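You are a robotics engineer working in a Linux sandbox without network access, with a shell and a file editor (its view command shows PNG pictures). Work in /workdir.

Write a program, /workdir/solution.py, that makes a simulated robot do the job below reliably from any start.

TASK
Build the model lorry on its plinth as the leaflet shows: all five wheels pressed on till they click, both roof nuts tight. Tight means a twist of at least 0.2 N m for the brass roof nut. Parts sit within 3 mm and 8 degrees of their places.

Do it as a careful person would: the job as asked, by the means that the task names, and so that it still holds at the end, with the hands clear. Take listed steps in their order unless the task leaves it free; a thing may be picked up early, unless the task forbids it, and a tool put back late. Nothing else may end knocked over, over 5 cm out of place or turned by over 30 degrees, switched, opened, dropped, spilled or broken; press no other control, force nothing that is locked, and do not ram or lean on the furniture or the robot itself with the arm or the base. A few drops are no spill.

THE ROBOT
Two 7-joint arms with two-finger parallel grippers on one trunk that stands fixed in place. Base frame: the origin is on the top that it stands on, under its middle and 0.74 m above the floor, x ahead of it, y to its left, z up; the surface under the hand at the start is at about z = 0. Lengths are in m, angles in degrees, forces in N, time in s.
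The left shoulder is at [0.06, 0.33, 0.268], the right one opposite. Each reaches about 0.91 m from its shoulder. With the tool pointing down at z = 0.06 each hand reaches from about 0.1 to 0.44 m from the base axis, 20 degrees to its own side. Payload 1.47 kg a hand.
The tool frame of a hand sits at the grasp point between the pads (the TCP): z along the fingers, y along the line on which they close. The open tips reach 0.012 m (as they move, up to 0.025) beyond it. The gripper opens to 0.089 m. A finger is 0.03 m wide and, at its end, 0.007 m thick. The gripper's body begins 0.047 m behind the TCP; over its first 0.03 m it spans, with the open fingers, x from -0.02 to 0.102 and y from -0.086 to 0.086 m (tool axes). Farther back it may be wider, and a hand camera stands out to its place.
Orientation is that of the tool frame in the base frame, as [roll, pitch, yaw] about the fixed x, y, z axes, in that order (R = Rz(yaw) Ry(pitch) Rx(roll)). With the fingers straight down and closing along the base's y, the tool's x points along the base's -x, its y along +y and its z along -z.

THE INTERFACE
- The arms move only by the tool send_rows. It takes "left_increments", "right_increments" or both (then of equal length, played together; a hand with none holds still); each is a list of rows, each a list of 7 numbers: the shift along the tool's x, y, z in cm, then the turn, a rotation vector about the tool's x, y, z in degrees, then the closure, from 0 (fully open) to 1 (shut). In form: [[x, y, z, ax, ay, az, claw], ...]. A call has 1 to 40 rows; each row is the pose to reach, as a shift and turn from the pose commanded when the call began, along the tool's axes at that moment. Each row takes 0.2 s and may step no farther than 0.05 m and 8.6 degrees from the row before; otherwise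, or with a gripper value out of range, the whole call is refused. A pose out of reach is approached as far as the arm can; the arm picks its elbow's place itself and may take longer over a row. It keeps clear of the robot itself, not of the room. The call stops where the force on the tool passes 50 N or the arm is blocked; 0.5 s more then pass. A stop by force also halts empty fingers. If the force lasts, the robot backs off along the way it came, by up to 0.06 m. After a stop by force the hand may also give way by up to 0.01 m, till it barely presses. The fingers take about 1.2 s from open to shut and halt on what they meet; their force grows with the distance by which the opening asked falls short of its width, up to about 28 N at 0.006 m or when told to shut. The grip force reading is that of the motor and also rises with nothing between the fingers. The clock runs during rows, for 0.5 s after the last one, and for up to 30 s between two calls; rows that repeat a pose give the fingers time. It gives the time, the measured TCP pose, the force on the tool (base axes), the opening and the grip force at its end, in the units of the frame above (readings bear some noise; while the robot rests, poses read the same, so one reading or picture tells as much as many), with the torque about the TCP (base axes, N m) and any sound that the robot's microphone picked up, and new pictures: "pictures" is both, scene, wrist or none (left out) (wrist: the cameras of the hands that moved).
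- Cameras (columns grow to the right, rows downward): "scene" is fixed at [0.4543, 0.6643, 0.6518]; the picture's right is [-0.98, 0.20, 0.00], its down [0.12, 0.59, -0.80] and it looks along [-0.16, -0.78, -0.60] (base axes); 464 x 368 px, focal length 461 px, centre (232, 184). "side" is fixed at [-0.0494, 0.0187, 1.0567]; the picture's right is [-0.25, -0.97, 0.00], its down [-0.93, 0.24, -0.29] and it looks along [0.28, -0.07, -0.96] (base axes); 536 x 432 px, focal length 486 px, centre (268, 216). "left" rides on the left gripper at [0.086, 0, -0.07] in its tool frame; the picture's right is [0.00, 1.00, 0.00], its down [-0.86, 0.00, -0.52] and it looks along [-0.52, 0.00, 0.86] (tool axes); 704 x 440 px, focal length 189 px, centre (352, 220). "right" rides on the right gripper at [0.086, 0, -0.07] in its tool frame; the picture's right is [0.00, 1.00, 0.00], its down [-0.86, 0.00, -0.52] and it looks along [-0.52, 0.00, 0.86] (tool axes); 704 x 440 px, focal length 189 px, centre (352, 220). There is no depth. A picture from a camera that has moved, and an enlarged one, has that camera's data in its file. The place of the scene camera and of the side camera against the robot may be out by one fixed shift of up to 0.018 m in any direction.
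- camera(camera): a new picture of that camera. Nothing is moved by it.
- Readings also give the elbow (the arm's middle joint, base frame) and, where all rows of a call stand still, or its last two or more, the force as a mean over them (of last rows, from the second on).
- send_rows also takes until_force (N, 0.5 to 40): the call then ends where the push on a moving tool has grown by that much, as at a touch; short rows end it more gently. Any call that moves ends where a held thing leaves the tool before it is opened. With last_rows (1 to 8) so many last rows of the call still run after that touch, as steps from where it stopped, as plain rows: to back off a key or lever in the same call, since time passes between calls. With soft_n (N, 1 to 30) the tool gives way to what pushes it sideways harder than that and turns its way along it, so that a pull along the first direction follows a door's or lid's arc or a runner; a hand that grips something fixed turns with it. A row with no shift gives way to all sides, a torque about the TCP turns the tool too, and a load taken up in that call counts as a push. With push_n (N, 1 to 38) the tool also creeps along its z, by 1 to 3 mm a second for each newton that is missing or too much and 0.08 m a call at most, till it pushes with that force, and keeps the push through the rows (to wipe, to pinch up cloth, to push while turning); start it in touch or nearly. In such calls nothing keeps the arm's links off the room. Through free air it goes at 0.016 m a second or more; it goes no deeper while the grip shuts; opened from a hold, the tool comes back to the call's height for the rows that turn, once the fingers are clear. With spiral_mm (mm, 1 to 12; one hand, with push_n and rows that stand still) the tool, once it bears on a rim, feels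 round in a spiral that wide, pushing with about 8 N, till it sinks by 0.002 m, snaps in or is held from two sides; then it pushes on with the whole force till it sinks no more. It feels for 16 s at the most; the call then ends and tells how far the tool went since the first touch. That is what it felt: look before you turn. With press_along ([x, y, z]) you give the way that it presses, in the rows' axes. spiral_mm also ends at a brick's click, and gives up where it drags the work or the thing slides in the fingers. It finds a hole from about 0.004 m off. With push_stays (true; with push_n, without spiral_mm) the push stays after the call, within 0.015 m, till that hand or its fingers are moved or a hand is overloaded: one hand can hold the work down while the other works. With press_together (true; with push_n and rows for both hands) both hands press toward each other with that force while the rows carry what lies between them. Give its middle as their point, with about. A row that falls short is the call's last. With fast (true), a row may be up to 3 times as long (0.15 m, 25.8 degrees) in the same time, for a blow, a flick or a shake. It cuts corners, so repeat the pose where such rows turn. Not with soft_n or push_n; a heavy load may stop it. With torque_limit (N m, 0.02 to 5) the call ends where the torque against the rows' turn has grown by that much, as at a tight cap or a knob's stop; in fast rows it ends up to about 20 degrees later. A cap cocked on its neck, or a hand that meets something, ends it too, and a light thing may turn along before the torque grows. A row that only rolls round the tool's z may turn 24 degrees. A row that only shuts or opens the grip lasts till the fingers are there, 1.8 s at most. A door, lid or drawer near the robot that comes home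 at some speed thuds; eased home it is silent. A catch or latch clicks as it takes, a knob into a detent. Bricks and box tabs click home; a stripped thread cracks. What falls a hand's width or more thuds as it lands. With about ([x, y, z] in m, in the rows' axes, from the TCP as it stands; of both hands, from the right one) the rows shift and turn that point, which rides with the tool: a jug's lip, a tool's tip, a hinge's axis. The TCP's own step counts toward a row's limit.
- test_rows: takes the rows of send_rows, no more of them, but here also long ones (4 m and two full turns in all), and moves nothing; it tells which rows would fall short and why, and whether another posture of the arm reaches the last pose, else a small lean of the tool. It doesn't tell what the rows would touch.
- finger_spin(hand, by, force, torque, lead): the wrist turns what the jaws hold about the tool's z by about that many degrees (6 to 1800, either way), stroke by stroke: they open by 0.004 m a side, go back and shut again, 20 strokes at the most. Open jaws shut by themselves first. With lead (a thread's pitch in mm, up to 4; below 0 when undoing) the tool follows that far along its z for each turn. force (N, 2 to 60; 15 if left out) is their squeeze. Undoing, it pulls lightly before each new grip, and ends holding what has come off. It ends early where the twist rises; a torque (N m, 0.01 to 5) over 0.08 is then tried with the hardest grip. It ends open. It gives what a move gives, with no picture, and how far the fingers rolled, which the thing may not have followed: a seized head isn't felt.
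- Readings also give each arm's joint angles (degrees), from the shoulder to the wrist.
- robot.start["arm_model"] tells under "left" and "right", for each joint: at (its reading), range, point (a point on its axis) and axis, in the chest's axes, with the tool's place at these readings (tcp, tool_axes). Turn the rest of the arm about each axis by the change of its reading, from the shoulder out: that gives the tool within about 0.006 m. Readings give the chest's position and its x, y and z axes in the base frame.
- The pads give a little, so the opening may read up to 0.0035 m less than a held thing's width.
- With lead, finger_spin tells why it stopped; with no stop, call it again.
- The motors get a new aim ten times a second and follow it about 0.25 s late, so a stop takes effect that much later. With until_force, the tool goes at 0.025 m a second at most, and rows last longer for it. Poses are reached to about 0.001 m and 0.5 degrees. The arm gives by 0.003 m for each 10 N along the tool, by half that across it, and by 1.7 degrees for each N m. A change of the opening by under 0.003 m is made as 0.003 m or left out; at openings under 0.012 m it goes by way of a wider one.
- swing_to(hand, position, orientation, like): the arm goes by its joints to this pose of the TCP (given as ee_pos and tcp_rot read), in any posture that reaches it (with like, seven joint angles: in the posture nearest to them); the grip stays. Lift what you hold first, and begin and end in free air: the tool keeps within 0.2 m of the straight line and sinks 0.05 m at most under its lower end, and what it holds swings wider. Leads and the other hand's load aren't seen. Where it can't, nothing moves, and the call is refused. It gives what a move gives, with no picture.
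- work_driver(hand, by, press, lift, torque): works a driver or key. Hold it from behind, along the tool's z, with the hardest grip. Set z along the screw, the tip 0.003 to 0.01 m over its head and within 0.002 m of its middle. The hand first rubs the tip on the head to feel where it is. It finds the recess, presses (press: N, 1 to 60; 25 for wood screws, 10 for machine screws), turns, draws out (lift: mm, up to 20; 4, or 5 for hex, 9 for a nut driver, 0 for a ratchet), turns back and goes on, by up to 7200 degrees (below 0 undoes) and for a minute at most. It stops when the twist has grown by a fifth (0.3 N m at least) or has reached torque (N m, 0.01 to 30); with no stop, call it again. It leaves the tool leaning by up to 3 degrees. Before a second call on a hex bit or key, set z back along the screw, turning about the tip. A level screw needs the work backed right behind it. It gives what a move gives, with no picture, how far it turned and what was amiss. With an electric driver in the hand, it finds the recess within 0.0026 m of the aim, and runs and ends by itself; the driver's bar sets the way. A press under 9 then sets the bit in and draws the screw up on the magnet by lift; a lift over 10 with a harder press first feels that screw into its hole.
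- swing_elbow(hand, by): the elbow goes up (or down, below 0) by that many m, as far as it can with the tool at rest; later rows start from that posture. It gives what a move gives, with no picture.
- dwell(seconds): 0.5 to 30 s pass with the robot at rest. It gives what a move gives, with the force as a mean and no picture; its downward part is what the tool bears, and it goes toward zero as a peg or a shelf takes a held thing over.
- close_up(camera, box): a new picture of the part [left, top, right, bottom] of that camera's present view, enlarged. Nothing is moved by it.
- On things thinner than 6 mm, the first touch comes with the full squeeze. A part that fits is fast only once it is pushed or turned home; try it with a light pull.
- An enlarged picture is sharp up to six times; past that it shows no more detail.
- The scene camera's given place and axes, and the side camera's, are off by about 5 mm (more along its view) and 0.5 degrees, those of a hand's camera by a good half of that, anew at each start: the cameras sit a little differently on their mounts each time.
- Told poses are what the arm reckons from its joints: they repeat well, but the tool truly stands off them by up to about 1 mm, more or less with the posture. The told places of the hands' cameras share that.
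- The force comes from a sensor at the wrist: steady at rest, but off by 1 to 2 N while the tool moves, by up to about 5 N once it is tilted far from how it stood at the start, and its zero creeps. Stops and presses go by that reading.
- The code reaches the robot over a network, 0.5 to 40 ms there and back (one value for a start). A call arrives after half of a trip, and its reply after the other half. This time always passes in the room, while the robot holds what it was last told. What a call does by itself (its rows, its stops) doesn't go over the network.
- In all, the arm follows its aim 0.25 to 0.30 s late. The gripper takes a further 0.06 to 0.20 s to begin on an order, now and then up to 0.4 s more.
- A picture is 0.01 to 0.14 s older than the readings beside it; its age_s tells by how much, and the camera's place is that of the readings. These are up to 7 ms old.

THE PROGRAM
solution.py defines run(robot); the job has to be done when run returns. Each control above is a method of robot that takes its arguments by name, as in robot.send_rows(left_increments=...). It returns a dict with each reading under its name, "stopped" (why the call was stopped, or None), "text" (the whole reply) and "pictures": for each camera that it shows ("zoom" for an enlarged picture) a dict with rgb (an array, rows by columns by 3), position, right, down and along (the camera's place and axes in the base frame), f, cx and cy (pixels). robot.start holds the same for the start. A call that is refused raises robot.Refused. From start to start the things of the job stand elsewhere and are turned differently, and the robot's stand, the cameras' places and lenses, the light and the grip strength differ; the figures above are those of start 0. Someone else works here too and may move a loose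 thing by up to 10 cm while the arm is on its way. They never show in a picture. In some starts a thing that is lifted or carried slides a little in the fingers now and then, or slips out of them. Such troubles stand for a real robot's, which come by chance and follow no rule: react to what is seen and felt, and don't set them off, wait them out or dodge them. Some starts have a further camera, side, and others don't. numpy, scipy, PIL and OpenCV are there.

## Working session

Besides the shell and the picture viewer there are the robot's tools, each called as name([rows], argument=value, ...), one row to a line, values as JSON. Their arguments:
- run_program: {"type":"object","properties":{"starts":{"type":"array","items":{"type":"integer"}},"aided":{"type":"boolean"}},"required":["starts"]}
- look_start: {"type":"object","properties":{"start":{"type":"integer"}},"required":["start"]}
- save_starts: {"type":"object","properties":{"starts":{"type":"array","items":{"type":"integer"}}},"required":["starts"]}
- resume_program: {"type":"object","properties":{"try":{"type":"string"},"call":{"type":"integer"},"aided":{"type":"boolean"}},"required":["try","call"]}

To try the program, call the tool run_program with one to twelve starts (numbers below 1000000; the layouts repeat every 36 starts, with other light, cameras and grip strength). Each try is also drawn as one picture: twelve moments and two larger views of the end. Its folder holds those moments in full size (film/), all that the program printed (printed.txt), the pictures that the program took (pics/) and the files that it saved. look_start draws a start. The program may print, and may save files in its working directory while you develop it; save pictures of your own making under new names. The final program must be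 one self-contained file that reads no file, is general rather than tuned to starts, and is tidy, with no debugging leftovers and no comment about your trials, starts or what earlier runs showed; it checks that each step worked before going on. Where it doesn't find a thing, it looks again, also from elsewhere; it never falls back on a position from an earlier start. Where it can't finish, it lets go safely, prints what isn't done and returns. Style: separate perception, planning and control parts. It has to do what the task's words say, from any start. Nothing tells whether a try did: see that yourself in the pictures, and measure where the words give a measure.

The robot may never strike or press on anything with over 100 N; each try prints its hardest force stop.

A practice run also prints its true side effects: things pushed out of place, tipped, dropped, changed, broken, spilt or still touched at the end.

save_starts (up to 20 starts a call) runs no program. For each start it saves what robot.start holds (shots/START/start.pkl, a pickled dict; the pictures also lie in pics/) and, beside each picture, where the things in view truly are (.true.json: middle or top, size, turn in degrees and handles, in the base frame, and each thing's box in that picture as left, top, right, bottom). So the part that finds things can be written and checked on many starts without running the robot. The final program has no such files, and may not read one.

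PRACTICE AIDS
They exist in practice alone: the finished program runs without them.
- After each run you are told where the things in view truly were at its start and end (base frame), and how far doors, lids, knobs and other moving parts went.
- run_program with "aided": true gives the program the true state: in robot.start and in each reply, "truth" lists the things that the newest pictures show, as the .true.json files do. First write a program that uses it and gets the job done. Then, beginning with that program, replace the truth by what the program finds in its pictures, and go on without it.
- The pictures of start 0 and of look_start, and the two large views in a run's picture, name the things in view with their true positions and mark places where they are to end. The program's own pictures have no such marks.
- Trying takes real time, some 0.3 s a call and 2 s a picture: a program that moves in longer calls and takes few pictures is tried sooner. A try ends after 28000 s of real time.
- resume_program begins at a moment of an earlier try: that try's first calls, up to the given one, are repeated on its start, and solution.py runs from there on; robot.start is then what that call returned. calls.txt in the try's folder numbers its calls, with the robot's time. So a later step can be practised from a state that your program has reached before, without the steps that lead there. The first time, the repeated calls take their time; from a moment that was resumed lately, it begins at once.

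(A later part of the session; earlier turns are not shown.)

```bash
cd /workdir && ls -la . src exp runs && cat mk.sh && wc -l src/*.py
```

```text
.:
total 144
drwxr-xr-x  9 agent agent  4096 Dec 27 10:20 .
drwxr-xr-x 22 root  root   4096 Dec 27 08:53 ..
-rw-r--r--  1 agent agent  1813 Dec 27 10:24 dev_tools.py
drwxr-xr-x  2 agent agent  4096 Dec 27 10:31 exp
-rw-r--r--  1 agent agent  1520 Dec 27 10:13 lab.py
-rw-r--r--  1 agent agent     0 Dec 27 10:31 log.txt
-rwxr-xr-x  1 agent agent   218 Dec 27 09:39 mk.sh
-rw-r--r--  1 agent agent   757 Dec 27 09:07 mont.py
-rw-r--r--  1 agent agent  2872 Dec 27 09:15 off.py
drwxr-xr-x  2 agent agent  4096 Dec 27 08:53 pics
drwxr-xr-x 24 agent agent  4096 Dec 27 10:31 runs
drwxr-xr-x 38 agent agent  4096 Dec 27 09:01 shots
-rw-r--r--  1 agent agent 78097 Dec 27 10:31 solution.py
drwxr-xr-x  2 agent agent  4096 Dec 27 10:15 src
drwxr-xr-x  3 agent agent  4096 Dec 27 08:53 start0
drwxr-xr-x  2 agent agent  4096 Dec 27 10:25 v

exp:
total 228
drwxr-xr-x 2 agent agent 4096 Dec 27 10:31 .
drwxr-xr-x 9 agent agent 4096 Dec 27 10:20 ..
-rw-r--r-- 1 agent agent 6702 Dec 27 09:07 H.pkl
-rw-r--r-- 1 agent agent  278 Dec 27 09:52 X0.pkl
-rw-r--r-- 1 agent agent  457 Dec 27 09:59 X36.pkl
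-rw-r--r-- 1 agent agent  278 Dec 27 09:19 Xr.pkl
-rw-r--r-- 1 agent agent 5407 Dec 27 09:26 base.py
-rw-r--r-- 1 agent agent 1017 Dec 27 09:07 cal1.py
-rw-r--r-- 1 agent agent 1329 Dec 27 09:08 cal2.py
-rw-r--r-- 1 agent agent 2190 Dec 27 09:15 cal3.py
-rw-r--r-- 1 agent agent 2844 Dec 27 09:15 cal5.pkl
-rw-r--r-- 1 agent agent 1451 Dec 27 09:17 d1.py
-rw-r--r-- 1 agent agent 2527 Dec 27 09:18 d2.py
-rw-r--r-- 1 agent agent 4453 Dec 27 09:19 d3.py
-rw-r--r-- 1 agent agent 1193 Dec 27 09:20 d4.py
-rw-r--r-- 1 agent agent 4479 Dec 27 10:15 dev.py
-rw-r--r-- 1 agent agent 2284 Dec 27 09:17 dims.py
-rw-r--r-- 1 agent agent  513 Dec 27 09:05 e1.py
-rw-r--r-- 1 agent agent  958 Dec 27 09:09 e2.py
-rw-r--r-- 1 agent agent 1219 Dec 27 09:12 e3.py
-rw-r--r-- 1 agent agent  690 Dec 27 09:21 e4.py
-rw-r--r-- 1 agent agent  990 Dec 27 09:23 e5.py
-rw-r--r-- 1 agent agent  308 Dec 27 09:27 e6.py
-rw-r--r-- 1 agent agent 1035 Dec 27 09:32 e7.py
-rw-r--r-- 1 agent agent 1331 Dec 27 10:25 feas.py
-rw-r--r-- 1 agent agent    1 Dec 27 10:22 j0.py
-rw-r--r-- 1 agent agent  206 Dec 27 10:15 j1.py
-rw-r--r-- 1 agent agent 2409 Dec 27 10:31 j2.py
-rw-r--r-- 1 agent agent  401 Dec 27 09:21 k0.py
-rw-r--r-- 1 agent agent  779 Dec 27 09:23 k1.py
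-rw-r--r-- 1 agent agent 1470 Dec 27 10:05 k2.py
-rw-r--r-- 1 agent agent 1037 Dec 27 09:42 m1.py
-rw-r--r-- 1 agent agent  403 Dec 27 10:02 m10.py
-rw-r--r-- 1 agent agent  523 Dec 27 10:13 m11.py
-rw-r--r-- 1 agent agent  874 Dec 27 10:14 m12.py
-rw-r--r-- 1 agent agent  700 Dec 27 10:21 m13.py
-rw-r--r-- 1 agent agent  592 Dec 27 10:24 m14.py
-rw-r--r-- 1 agent agent  749 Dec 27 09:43 m2.py
-rw-r--r-- 1 agent agent  631 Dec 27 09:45 m3.py
-rw-r--r-- 1 agent agent  595 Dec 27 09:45 m4.py
-rw-r--r-- 1 agent agent 1242 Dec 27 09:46 m5.py
-rw-r--r-- 1 agent agent 1110 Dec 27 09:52 m6.py
-rw-r--r-- 1 agent agent 1893 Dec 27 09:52 m7.py
-rw-r--r-- 1 agent agent 1195 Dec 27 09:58 m8.py
-rw-r--r-- 1 agent agent 2352 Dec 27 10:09 m9.py
-rw-r--r-- 1 agent agent  679 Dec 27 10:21 replay.py
-rw-r--r-- 1 agent agent  868 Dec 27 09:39 s1.py
-rw-r--r-- 1 agent agent  813 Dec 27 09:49 s2.py
-rw-r--r-- 1 agent agent 1510 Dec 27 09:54 s3.py
-rw-r--r-- 1 agent agent 1352 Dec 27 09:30 top.py
-rw-r--r-- 1 agent agent  417 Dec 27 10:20 vmask.py
-rw-r--r-- 1 agent agent  604 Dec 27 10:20 vroom.py
-rw-r--r-- 1 agent agent 1260 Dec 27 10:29 why.py

runs:
total 96
drwxr-xr-x 24 agent agent 4096 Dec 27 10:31 .
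drwxr-xr-x  9 agent agent 4096 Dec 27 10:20 ..
drwxr-xr-x  4 agent agent 4096 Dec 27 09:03 003_start0
drwxr-xr-x  4 agent agent 4096 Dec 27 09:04 004_start0
drwxr-xr-x  4 agent agent 4096 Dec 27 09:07 005_start0
drwxr-xr-x  4 agent agent 4096 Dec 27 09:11 006_start0
drwxr-xr-x  4 agent agent 4096 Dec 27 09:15 007_start0
drwxr-xr-x  4 agent agent 4096 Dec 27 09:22 008_start0
drwxr-xr-x  4 agent agent 4096 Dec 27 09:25 009_start0
drwxr-xr-x  4 agent agent 4096 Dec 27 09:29 010_start0
drwxr-xr-x  4 agent agent 4096 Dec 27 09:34 011_start0
drwxr-xr-x  4 agent agent 4096 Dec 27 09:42 012_start10
drwxr-xr-x  4 agent agent 4096 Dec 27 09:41 012_start2
drwxr-xr-x  4 agent agent 4096 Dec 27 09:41 012_start21
drwxr-xr-x  4 agent agent 4096 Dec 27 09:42 012_start27
drwxr-xr-x  4 agent agent 4096 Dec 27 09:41 012_start4
drwxr-xr-x  4 agent agent 4096 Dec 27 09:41 012_start9
drwxr-xr-x  4 agent agent 4096 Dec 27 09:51 013_start0
drwxr-xr-x  4 agent agent 4096 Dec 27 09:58 014_start36
drwxr-xr-x  4 agent agent 4096 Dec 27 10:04 015_start9
drwxr-xr-x  4 agent agent 4096 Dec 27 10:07 016_start9
drwxr-xr-x  4 agent agent 4096 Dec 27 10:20 017_start0
drwxr-xr-x  4 agent agent 4096 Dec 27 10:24 018_start0
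drwxr-xr-x  4 agent agent 4096 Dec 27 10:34 019_start0

src:
total 104
drwxr-xr-x 2 agent agent  4096 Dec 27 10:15 .
drwxr-xr-x 9 agent agent  4096 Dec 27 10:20 ..
-rw-r--r-- 1 agent agent 10860 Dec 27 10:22 a_geometry.py
-rw-r--r-- 1 agent agent  4564 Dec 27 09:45 b1_shapes.py
-rw-r--r-- 1 agent agent  2578 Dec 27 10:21 b2_robot.py
-rw-r--r-- 1 agent agent  5402 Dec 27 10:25 b3_kit.py
-rw-r--r-- 1 agent agent  9769 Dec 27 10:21 c1_edges.py
-rw-r--r-- 1 agent agent  2956 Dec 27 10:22 c2_search.py
-rw-r--r-- 1 agent agent  2631 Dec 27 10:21 c3_room.py
-rw-r--r-- 1 agent agent  4438 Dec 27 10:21 c4_bench.py
-rw-r--r-- 1 agent agent  5034 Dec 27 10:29 d1_kinematics.py
-rw-r--r-- 1 agent agent  8000 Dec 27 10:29 d2_planner.py
-rw-r--r-- 1 agent agent  4828 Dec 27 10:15 e1_control.py
-rw-r--r-- 1 agent agent 10149 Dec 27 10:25 f1_job.py
#!/bin/bash
# build: src/*.py in order; with an argument, that experiment file is appended (it may redefine run)
cd /workdir; (cat src/*.py; [ -n "$1" ] && cat exp/dev.py $@) > solution.py; python -c "import solution"
  268 src/a_geometry.py
  139 src/b1_shapes.py
   52 src/b2_robot.py
  137 src/b3_kit.py
  187 src/c1_edges.py
   57 src/c2_search.py
   50 src/c3_room.py
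   95 src/c4_bench.py
   87 src/d1_kinematics.py
  142 src/d2_planner.py
  116 src/e1_control.py
  238 src/f1_job.py
 1568 total
```

```bash
cd /workdir && cat src/a_geometry.py src/b1_shapes.py
```

```text
"""Builds the model lorry shown on the leaflet with a two-armed robot.

The file is laid out as: geometry, the kit, perception, planning, control and the job itself.
Lengths are in metres and angles in radians, except in the kit's drawings, which are in millimetres.
"""
import itertools
from dataclasses import dataclass, field
from functools import cached_property, lru_cache

import cv2
import numpy as np
from scipy import ndimage
from scipy.optimize import least_squares
from scipy.spatial.transform import Rotation

# ======================================================================================
# Geometry
# ======================================================================================

MM = 1e-3
DEG = np.pi / 180
X, Y, Z = np.eye(3)


def pose(position=(0, 0, 0), rotation=np.eye(3)):
    matrix = np.eye(4)
    matrix[:3, :3] = rotation
    matrix[:3, 3] = position
    return matrix


def turn(axis, angle):
    return Rotation.from_rotvec(np.multiply(axis, angle)).as_matrix()


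def straighten(matrix):
    """The rotation nearest to a matrix of rounded figures."""
    left, _, right = np.linalg.svd(matrix)
    return left @ right


def from_twist(twist):
    """The pose for a shift and a rotation vector."""
    return pose(twist[:3], Rotation.from_rotvec(twist[3:]).as_matrix())


def to_twist(matrix):
    return np.r_[matrix[:3, 3], Rotation.from_matrix(matrix[:3, :3]).as_rotvec()]


def inverse(matrix):
    return pose(-matrix[:3, :3].T @ matrix[:3, 3], matrix[:3, :3].T)


def carry(matrix, points):
    """Points of a frame, told in the frame in which that one has the given pose."""
    return np.asarray(points, float) @ matrix[:3, :3].T + matrix[:3, 3]


def shifted(matrix, offset):
    return pose(matrix[:3, 3] + offset, matrix[:3, :3])


def unit(vectors):
    return vectors / np.maximum(np.linalg.norm(vectors, axis=-1, keepdims=True), 1e-12)


def cuboid(middle, half_size):
    return np.add(middle, np.multiply(list(itertools.product((-1, 1), repeat=3)), half_size))


def gap(first, second):
    """Distance and angle between two poses."""
    twist = to_twist(inverse(first) @ second)
    return np.linalg.norm(twist[:3]), np.linalg.norm(twist[3:])


def heading(matrix):
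    return np.arctan2(matrix[1, 0], matrix[0, 0])


def slid(matrix, toward):
    """A pose slid and turned on the level, and no more, to be like another."""
    return pose(np.r_[toward[:2, 3], matrix[2, 3]], turn(Z, heading(toward @ inverse(matrix))) @ matrix[:3, :3])


def wrap(angle):
    return (angle + np.pi) % (2 * np.pi) - np.pi


def hand_down(yaw, lean=0.0):
    """Tool axes with the fingers down and the camera toward yaw; lean swings the fingers away from it."""
    return turn(Z, yaw) @ np.diag([1.0, -1.0, -1.0]) @ turn(Y, -lean)


def _box_distance(excess):
    return (np.linalg.norm(np.maximum(excess, 0), axis=1) + np.minimum(excess.max(1), 0)).min(initial=np.inf)


class Shape:
    """A rigid thing as the edges that a camera sees on it and the solids that hide them.

    It is drawn in millimetres from boxes and rods along the axes of its own frame.
    """

    def __init__(self, spacing=1.5):
        self.spacing = spacing * MM
        self.points = np.zeros((0, 3))
        self.tangents = np.zeros((0, 3))
        self.boxes = []
        self.rods = []

    def _edge(self, points, tangents):
        self.points = np.vstack([self.points, points])
        self.tangents = np.vstack([self.tangents, np.broadcast_to(tangents, points.shape)])

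    def _fractions(self, length):
        count = max(2, int(length / self.spacing))
        return (np.arange(count)[:, None] + 0.5) / count

    def line(self, start, end, trim=0.0):
        start, end = np.multiply(start, MM), np.multiply(end, MM)
        along = unit(end - start)
        start, end = start + trim * MM * along, end - trim * MM * along
        self._edge(start + self._fractions(np.linalg.norm(end - start)) * (end - start), along)

    def ring(self, centre, radius, axis=2):
        count = max(10, int(2 * np.pi * radius * MM / self.spacing))
        angle = (np.arange(count)[:, None] + 0.5) * 2 * np.pi / count
        u, v = np.eye(3)[(axis + 1) % 3], np.eye(3)[(axis + 2) % 3]
        self._edge((centre + radius * (np.cos(angle) * u + np.sin(angle) * v)) * MM,
                   np.cos(angle) * v - np.sin(angle) * u)

    def solid(self, xs, ys, zs):
        self.boxes.append(np.sort([xs, ys, zs]).T * MM)

    def box(self, xs, ys, zs, bevel=0.0, trim=1.0):
        self.solid(xs, ys, zs)
        spans = np.sort([xs, ys, zs]).astype(float)
        for axis, i, j in itertools.product(range(3), (0, 1), (0, 1)):
            u, v = (axis + 1) % 3, (axis + 2) % 3
            if np.ptp(spans[axis]) < 2 * trim + 1:
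                continue
            for cut_u, cut_v in {(bevel, 0.0), (0.0, bevel)}:
                ends = np.zeros((2, 3))
                ends[:, axis] = spans[axis]
                ends[:, u] = spans[u, i] + cut_u * (1 - 2 * i)
                ends[:, v] = spans[v, j] + cut_v * (1 - 2 * j)
                self.line(*ends, trim)

    def rod(self, centre, radius, span, axis=2, rims=(True, True)):
        """A cylinder about the line through centre along an axis, between two coordinates on it."""
        self.rods.append((np.multiply(centre, MM), radius * MM, np.sort(span) * MM, axis))
        for level, drawn in zip(span, rims):
            if drawn:
                self.ring(np.where(np.arange(3) == axis, level, centre), radius, axis)

    @cached_property
    def hulls(self):
        """The corners of each solid, a rod taken as a prism."""
        hulls = [np.array(list(itertools.product(*box.T))) for box in self.boxes]
        angle = np.arange(16)[:, None] * np.pi / 8
        for centre, radius, span, axis in self.rods:
            u, v, along = np.roll(np.eye(3), -axis - 1, 0)
            rim = centre * (1 - along) + radius * (np.cos(angle) * u + np.sin(angle) * v)
            hulls.append(np.vstack([rim + level * along for level in span]))
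        return hulls

    @cached_property
    def corners(self):
        return np.vstack(self.hulls)

    @cached_property
    def middle(self):
        return (self.corners.min(0) + self.corners.max(0)) / 2

    @cached_property
    def radius(self):
        return np.linalg.norm(self.corners - self.middle, axis=1).max()

    @cached_property
    def surface(self):
        """Points spread over the solids' surfaces."""
        def steps(low, high):
            return np.linspace(low, high, int((high - low) / (3.5 * MM)) + 2)

        points = []
        for low, high in self.boxes:
            lattice = np.array(list(itertools.product(*map(steps, low, high))))
            points.append(lattice[((lattice == low) | (lattice == high)).any(1)])
        for centre, radius, span, axis in self.rods:
            u, v, along = np.roll(np.eye(3), -axis - 1, 0)
            angle = np.linspace(0, 2 * np.pi, 8 + int(radius / (0.7 * MM)), endpoint=False)[:, None]
            rim = np.cos(angle) * u + np.sin(angle) * v
            rings = [(radius, level) for level in steps(*span)] + list(itertools.product(steps(0, radius)[:-1], span))
            points += [centre * (1 - along) + size * rim + level * along for size, level in rings]
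        return np.vstack(points)

    def distance(self, points):
        """How near the points come to the solids; below zero, how deep they go in."""
        nearest = np.inf
        for low, high in self.boxes:
            nearest = min(nearest, _box_distance(np.maximum(low - points, points - high)))
        for centre, radius, span, axis in self.rods:
            radial = np.linalg.norm(np.delete(points - centre, axis, 1), axis=1) - radius
            axial = np.maximum(span[0] - points[:, axis], points[:, axis] - span[1])
            nearest = min(nearest, _box_distance(np.c_[radial, axial]))
        return nearest

    def outline(self, eye):
        """All edge points and their tangents for an eye, the rods' flanks included."""
        points, tangents = [self.points], [self.tangents]
        for centre, radius, span, axis in self.rods:
            along = np.eye(3)[axis]
            toward = (eye - centre) * (1 - along)
            distance = np.linalg.norm(toward)
            if distance < 1.5 * radius:
                continue
            toward, cos = toward / distance, radius / distance
            spine = centre * (1 - along) + (span[0] + self._fractions(np.ptp(span)) * np.ptp(span)) * along
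            for side in (-1, 1):
                points.append(spine + radius * (cos * toward + side * np.sqrt(1 - cos**2) * np.cross(along, toward)))
                tangents.append(np.broadcast_to(along, spine.shape))
        return np.vstack(points), np.vstack(tangents)

    def hides(self, points, eye, skin=0.15 * MM):
        """Which points the solids, pared by a skin, hide from the eye."""
        rays = eye - points
        rays = np.where(np.abs(rays) < 1e-9, 1e-9, rays)
        hidden = np.zeros(len(points), bool)
        for low, high in self.boxes:
            a, b = (low + skin - points) / rays, (high - skin - points) / rays
            enter, leave = np.minimum(a, b).max(1), np.maximum(a, b).min(1)
            hidden |= (leave > np.maximum(enter, 0)) & (enter < 1)
        for centre, radius, span, axis in self.rods:
            across = [(axis + 1) % 3, (axis + 2) % 3]
            start, ray = (points - centre)[:, across], rays[:, across]
            square = (ray**2).sum(1)
            middle = -(start * ray).sum(1) / square
            spread = middle**2 - ((start**2).sum(1) - (radius - skin) ** 2) / square
            half = np.sqrt(np.maximum(spread, 0))
            a = (span[0] + skin - points[:, axis]) / rays[:, axis]
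            b = (span[1] - skin - points[:, axis]) / rays[:, axis]
            enter = np.maximum(middle - half, np.minimum(a, b))
            leave = np.minimum(middle + half, np.maximum(a, b))
            hidden |= (leave > np.maximum(enter, 0)) & (enter < 1)
        return hidden


class Group(Shape):
    """Several shapes that stand at given poses, taken as one."""

    def __init__(self, members):
        super().__init__()
        self.members = members

    @cached_property
    def hulls(self):
        return [carry(where, hull) for shape, where in self.members for hull in shape.hulls]

    def outline(self, eye):
        drawn = [(shape.outline(carry(inverse(where), eye)), where) for shape, where in self.members]
        return (np.vstack([carry(where, points) for (points, _), where in drawn]),
                np.vstack([tangents @ where[:3, :3].T for (_, tangents), where in drawn]))

    def hides(self, points, eye, skin=0.15 * MM):
        return np.any([shape.hides(carry(inverse(where), points), carry(inverse(where), eye), skin)
                       for shape, where in self.members], 0)


# ======================================================================================
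# The kit
# ======================================================================================
# The chassis frame lies in the middle of the deck's top, x toward the tail.

PITCH = 12.7
DECK = 56 * MM
AXLES = (-82.9, 70.1)
AXLE_LEVEL = -11
DECK_PINS = ((-109.5, -12.7), (-109.5, 12.7), (-94, 0), (-72, 0), (-11, -11), (-11, 11), (45.5, 0), (81.5, 0))
PILLARS = ((-27, -26), (-27, 26))


def grid(count):
    return (np.arange(count) - (count - 1) / 2) * PITCH


def draw_chassis():
    shape = Shape(2.0)
    shape.box((-116, 116), (-31.75, 31.75), (-17, 0))
    shape.box((-128, 128), (-55, 55), (-56, -42.6), trim=4)
    for x, y in itertools.product(grid(18), grid(5)):
        shape.ring((x, y, 0), 2.03)
    for x, y in DECK_PINS:
        shape.rod((x, y, 0), 2, (0, 10), rims=(False, False))
    shape.box((-61.35, -59.85), (-25.4, 25.4), (0, 27.7), trim=2)
    shape.rod((-44, 0, 0), 3.25, (0, 32))
    shape.rod((-44, 0, 0), 2, (32, 40), rims=(False, False))
    for x, y in PILLARS:
        shape.rod((x, y, 0), 4.45, (0, 65.7))
        shape.rod((x, y, 0), 2.9, (65.7, 76), rims=(False, False))
    for x, side in itertools.product(AXLES, (-1, 1)):
        shape.rod((x, 0, AXLE_LEVEL), 4.85, (side * 31.75, side * 34.7), axis=1)
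        shape.rod((x, 0, AXLE_LEVEL), 2, (side * 34.7, side * 48.5), axis=1, rims=(False, False))
    return shape


def draw_wheel():
    shape = Shape(1.0)
    shape.rod((0, 0, 0), 21.6, (-4.7, 4.7), axis=1)
    shape.rod((0, 0, 0), 19.6, (-6.5, 6.5), axis=1)
    for side, radius in itertools.product((-1, 1), (15.55, 4.45, 2.75)):
        shape.ring((0, side * 6.5, 0), radius, axis=1)
    return shape


def draw_clockwork():
    shape = Shape(1.0)
    shape.box((-16.9, 16.9), (-16.9, 16.9), (22.4, 24), trim=3)
    shape.box((-16.9, 16.9), (-16.9, 16.9), (0, 1.6), trim=3)
    shape.rod((0, 0, 0), 13, (1.6, 22.4), rims=(False, False))
    shape.rod((0, 0, 0), 2.5, (24, 35.3))
    shape.ring((0, 0, 37), 1.2)
    for side in (-1, 1):
        shape.ring((side * 11, 0, 24), 2.5)
    return shape


def draw_radiator():
    shape = Shape(1.0)
    shape.box((-5.45, 5.45), (-22, 22), (0, 38), bevel=0.83, trim=1.5)
    shape.rod((0, 0, 0), 3.15, (38, 41.8))
    return shape


def draw_bonnet():
    shape = Shape(1.0)
    shape.box((-19.5, 19.5), (-20, 20), (29.5, 31))
    for side in (-1, 1):
        shape.box((-19.5, 19.5), (side * 18.5, side * 20), (0, 29.5))
    for x, y in itertools.product(grid(3), grid(3)):
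        shape.ring((x, y, 31), 2.1 if x or y else 3.2)
    return shape


def draw_steering_wheel():
    shape = Shape(1.0)
    shape.rod((0, 0, 0), 13, (0, 9))
    for radius in (10.2, 6.45, 2.75):
        shape.ring((0, 0, 9), radius)
    return shape


def draw_seat():
    shape = Shape(1.0)
    shape.box((-12, 12), (-19, 19), (0, 16), bevel=1.28, trim=2)
    shape.box((5.1, 12), (-19, 19), (14, 40.3), bevel=1.28, trim=2)
    for side in (-1, 1):
        shape.ring((-2.9, side * 11, 16), 2.95)
    return shape


def draw_bed():
    shape = Shape(1.2)
    shape.box((-50.9, 50.9), (-28.45, 28.45), (0, 11.9))
    shape.box((-50.1, -48.5), (-25.3, 25.3), (11.9, 50), trim=2)
    for side in (-1, 1):
        for x, y in ((side * 18, 0), (-31.4, side * 23), (19.4, side * 23), (44, side * 12.7)):
            shape.ring((x, y, 11.9), 2.6)
    return shape


def draw_board(columns):
    half = columns * PITCH / 2
    shape = Shape(1.0)
    shape.box((-half, half), (-0.75, 0.75), (0, 25.3), trim=2.5)
    for side in (-1, 1):
        shape.rod((side * (half - PITCH), 0, 0), 3.3, (0, 23.6))
        shape.rod((side * (half - PITCH), 0, 0), 2, (-10, 0), rims=(False, False))
        for x, z in itertools.product(grid(columns), 12.7 + grid(2)):
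            shape.ring((x, side * 0.75, z), 2.1, axis=1)
    return shape


def draw_roof():
    shape = Shape(1.2)
    shape.box((-38.1, 38.1), (-28, 28), (8.5, 10))
    for side in (-1, 1):
        shape.box((-38.1, 38.1), (side * 26.5, side * 28), (0, 8.5))
        shape.ring((side * 26, 0, 10), 3.4)
    for x, y in itertools.product(grid(6), grid(4)):
        shape.ring((x, y, 10), 2.05)
    return shape


def draw_nut():
    shape = Shape(0.8)
    shape.rod((0, 0, 0), 12.1, (3, 13))
    shape.rod((0, 0, 0), 6, (0, 3), rims=(False, False))
    shape.ring((0, 0, 13), 3.25)
    return shape


def draw_rack(half_x, half_y, height):
    shape = Shape(1.5)
    shape.box((-half_x, half_x), (-half_y, half_y), (0, height), trim=3)
    return shape
```

```bash
cd /workdir && cat src/b2_robot.py src/b3_kit.py
```

```text
# ======================================================================================
# The robot's build
# ======================================================================================

FULL_OPENING = 88.7 * MM
PAD = 15 * MM
FEET = np.array([(0, 0, 0), (0.06, 0.33, 0), (0.06, -0.33, 0)])
CAMERA = pose((0.086, 0, -0.07), turn(Y, -31.15 * DEG) @ turn(Z, 90 * DEG))

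# Balls (x, y, z, radius) that cover the hand, in its own frame, and the pole between the arms.
HAND_BALLS = MM * np.array([
    (0, 0, 0, 30), (0, -38, -25, 22), (0, 38, -25, 22), (0, -58, -65, 22), (0, 58, -65, 22), (4, -22, -80, 38),
    (4, 22, -80, 38), (-35, 0, -100, 28), (0, 0, -125, 50), (0, 0, -180, 45), (0, 0, -240, 48), (88, 0, -80, 27)])
POLE_BALLS = MM * np.array([(0, 0, 0, 55), (0, 0, 55, 35), (-55, 0, 100, 45), (5, 0, 100, 45)]
                           + [(-0.235 * rise, 0, 100 + rise, 35) for rise in range(50, 900, 50)])


def tip_reach(opening):
    """How far the fingertips stand beyond the TCP: they swing on links."""
    return np.sqrt(0.055**2 - (opening / 2 - 0.0089) ** 2) - 0.030


@lru_cache(maxsize=None)
def draw_hand(opening, with_camera=False):
    half, tip = opening / 2 / MM, tip_reach(opening) / MM
    shape = Shape()
    for side in (-1, 1):
        shape.solid((-15, 15), (side * half, side * (half + 7)), (tip - 38, tip))
        shape.solid((-8, 8), (side * half, side * (half + 14)), (tip - 40, tip - 8))
        shape.solid((-13.5, 13.5), (side * half, side * (half + 19)), (tip - 52, tip - 38))
        shape.solid((-9, 9), (0, side * (54 + 0.72 * half)), (-90, tip - 62))
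        shape.solid((-9, 9), (side * half, side * (half + 40)), (tip - 66, tip - 46))
    shape.solid((-22, 30), (-52, 52), (-150, -47))
    shape.solid((-55, 38), (-38, 38), (-200, -78))
    if with_camera:
        shape.solid((68, 108), (-17, 17), (-100, -62))
    return shape


def draw_finger_edges(opening):
    """The edges of the fingers that the hand's own camera sees sharply."""
    half, tip = opening / 2 / MM, tip_reach(opening) / MM
    shape = Shape(0.5)
    for side in (-1, 1):
        shape.line((-10, side * half, tip - 1), (10, side * half, tip - 1))
        shape.line((-14.5, side * half, tip - 5), (-14.5, side * half, tip - 28))
        shape.line((16.15, side * (half + 6.83), tip - 2.5), (16.15, side * (half + 6.83), tip - 11))
        shape.line((16.15, side * (half + 3), tip - 2.45), (16.15, side * (half + 6), tip - 2.45))
        shape.line((7.95, side * (half + 13.92), tip - 12), (7.95, side * (half + 13.92), tip - 22))
    return shape


# ======================================================================================
# The parts and the leaflet's steps
# ======================================================================================

@dataclass(eq=False)
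class Grasp:
    """The tool's pose in a part's frame, and the width that the fingers close on."""
    tool: np.ndarray
    width: float


@dataclass(eq=False)
class Kind:
    """A sort of thing.

    turns counts the turns about its z that leave it as it was. Each pinch is a point that the fingertips
    come down to, the axis along which they close and the width there (mm). slots are what it comes with.
    brass is set for kinds that only their colour tells apart.
    """
    name: str
    shape: Shape
    turns: int = 1
    pinches: tuple = ()
    slots: tuple = ()
    brass: bool | None = None

    @cached_property
    def twins(self):
        return [pose(rotation=turn(Z, 2 * np.pi * index / self.turns)) for index in range(self.turns)]

    @cached_property
    def upright(self):
        return pose(-self.shape.corners[:, 2].min() * Z)

    def grasps(self, lean):
        """The grasps with the hand leaning so far about the closing axis; the pads' low corners do the holding."""
        inset = min(PAD, 2 * MM / max(abs(np.tan(lean)), 1e-6))
        for (point, axis, width), flip in itertools.product(self.pinches, (0, np.pi)):
            yaw = flip + axis[0] * np.pi / 2
            axes, low = hand_down(yaw, lean), 1 if lean >= 0 else -1
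            corner = np.multiply(point, MM) + low * inset * turn(Z, yaw) @ X
            yield Grasp(pose(corner - axes @ [low * PAD, 0, tip_reach(width * MM)], axes), width * MM)


CHASSIS = Kind("chassis", draw_chassis())
WHEEL = Kind("wheel", draw_wheel(), 2, (((0, 7.5, -7), X, 43.3), ((0, 0, -7), X, 43.3)))
CLOCKWORK = Kind("clockwork unit", draw_clockwork(), 2, (((0, 0, 6), Y, 33.8),))
RADIATOR = Kind("radiator", draw_radiator(), 2, (((0, 0, 14), Y, 44), ((0, 0, 27), X, 10.9)))
BONNET = Kind("bonnet", draw_bonnet(), 2, (((0, 0, 13), Y, 40),))
STEERING_WHEEL = Kind("steering wheel", draw_steering_wheel(), 24, (((0, 0, 2), X, 26),), brass=False)
SEAT = Kind("seat", draw_seat(), 1, (((8, 0, 8), Y, 38), ((8.5, 0, 22), X, 6.9)))
BED = Kind("load bed", draw_bed(), 1, (((-29, 0, 3), Y, 56.9), ((42, 0, 3), Y, 56.9)))
TAILBOARD = Kind("tailboard", draw_board(4), 2, (((0, 0, 8), Y, 6.6), ((10, 0, 8), Y, 6.6)))
SIDEBOARD = Kind("sideboard", draw_board(6), 2, (((0, 0, 8), Y, 1.5), ((10, 0, 8), Y, 1.5)))
ROOF = Kind("roof", draw_roof(), 2, (((0, 0, 2.5), Y, 56),))
NUT = Kind("nut", draw_nut(), 24, (((0, 0, 4), X, 24.2),), brass=True)
WHEEL_RACK = Kind("wheel rack", draw_rack(68, 39.5, 12),
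                  slots=tuple((WHEEL, (x, y, 25.5)) for x in (-38, 38) for y in (-23, 23)))
BOARD_RACK = Kind("board rack", draw_rack(45.5, 49.5, 16),
                  slots=((SIDEBOARD, (0, -36, 16)), (SIDEBOARD, (0, 0, 16)), (TAILBOARD, (0, 36, 16))))
KIT = (CHASSIS, WHEEL_RACK, BOARD_RACK, CLOCKWORK, RADIATOR, BONNET, STEERING_WHEEL, SEAT, BED, ROOF, NUT, NUT)


@dataclass(eq=False)
class Step:
    """A part's place on what bears it; how far out along an axis it meets its pins, and is let go (mm)."""
    kind: Kind
    place: tuple
    entry: float
    yaw: float = 0.0
    axis: tuple = (0, 0, 1)
    bearer: Kind = CHASSIS
    short: float = 0.0

    def seat(self, out=0.0):
        return pose(np.multiply(self.place, MM) + np.multiply(self.axis, out), turn(Z, self.yaw))


LEAFLET = (
    *(Step(WHEEL, (x, side * 41.4, AXLE_LEVEL), 14, axis=(0, side, 0), short=5.5) for x in AXLES for side in (-1, 1)),
    Step(CLOCKWORK, (-83, 0, 0), 10),
    Step(RADIATOR, (-109.5, 0, 0), 10),
    Step(BONNET, (-83, 0, 0), 42),
    Step(STEERING_WHEEL, (-44, 0, 32), 9),
    Step(SEAT, (-8.1, 0, 0), 10),
    Step(BED, (63.5, 0, 0), 10),
    Step(TAILBOARD, (44, 0, 11.9), 10, 90 * DEG, bearer=BED),
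    *(Step(SIDEBOARD, (-6, side * 23, 11.9), 10, bearer=BED) for side in (-1, 1)),
    Step(ROOF, (-27, 0, 57.3), 12, 90 * DEG),
    *(Step(NUT, (x, y, 67.3), 10) for x, y in PILLARS),
)


class Thing:
    """One thing of the kit. Its place is told from what bears it, or from the base; None while it is lost."""

    def __init__(self, kind):
        self.kind = kind
        self.place = None
        self.bearer = None
        self.load = []
        for content, spot in kind.slots:
            Thing(content).put(pose(np.multiply(spot, MM)), self)

    def put(self, place, bearer=None):
        if self.bearer:
            self.bearer.load.remove(self)
        if bearer:
            bearer.load.append(self)
        self.place, self.bearer = place, bearer

    @property
    def root(self):
        return self.bearer.root if self.bearer else self

    @property
    def family(self):
        return [self] + [member for thing in self.load for member in thing.family]

    @property
    def pose(self):
        return self.bearer.pose @ self.place if self.bearer else self.place

    @pose.setter
    def pose(self, where):
        self.place = inverse(self.bearer.pose) @ where if self.bearer else where

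    @property
    def middle(self):
        return carry(self.pose, self.kind.shape.middle)

    @property
    def whole(self):
        """Its shape with all that it bears."""
        return Group([(self.kind.shape, np.eye(4))] + [(thing.whole, thing.place) for thing in self.load])
```

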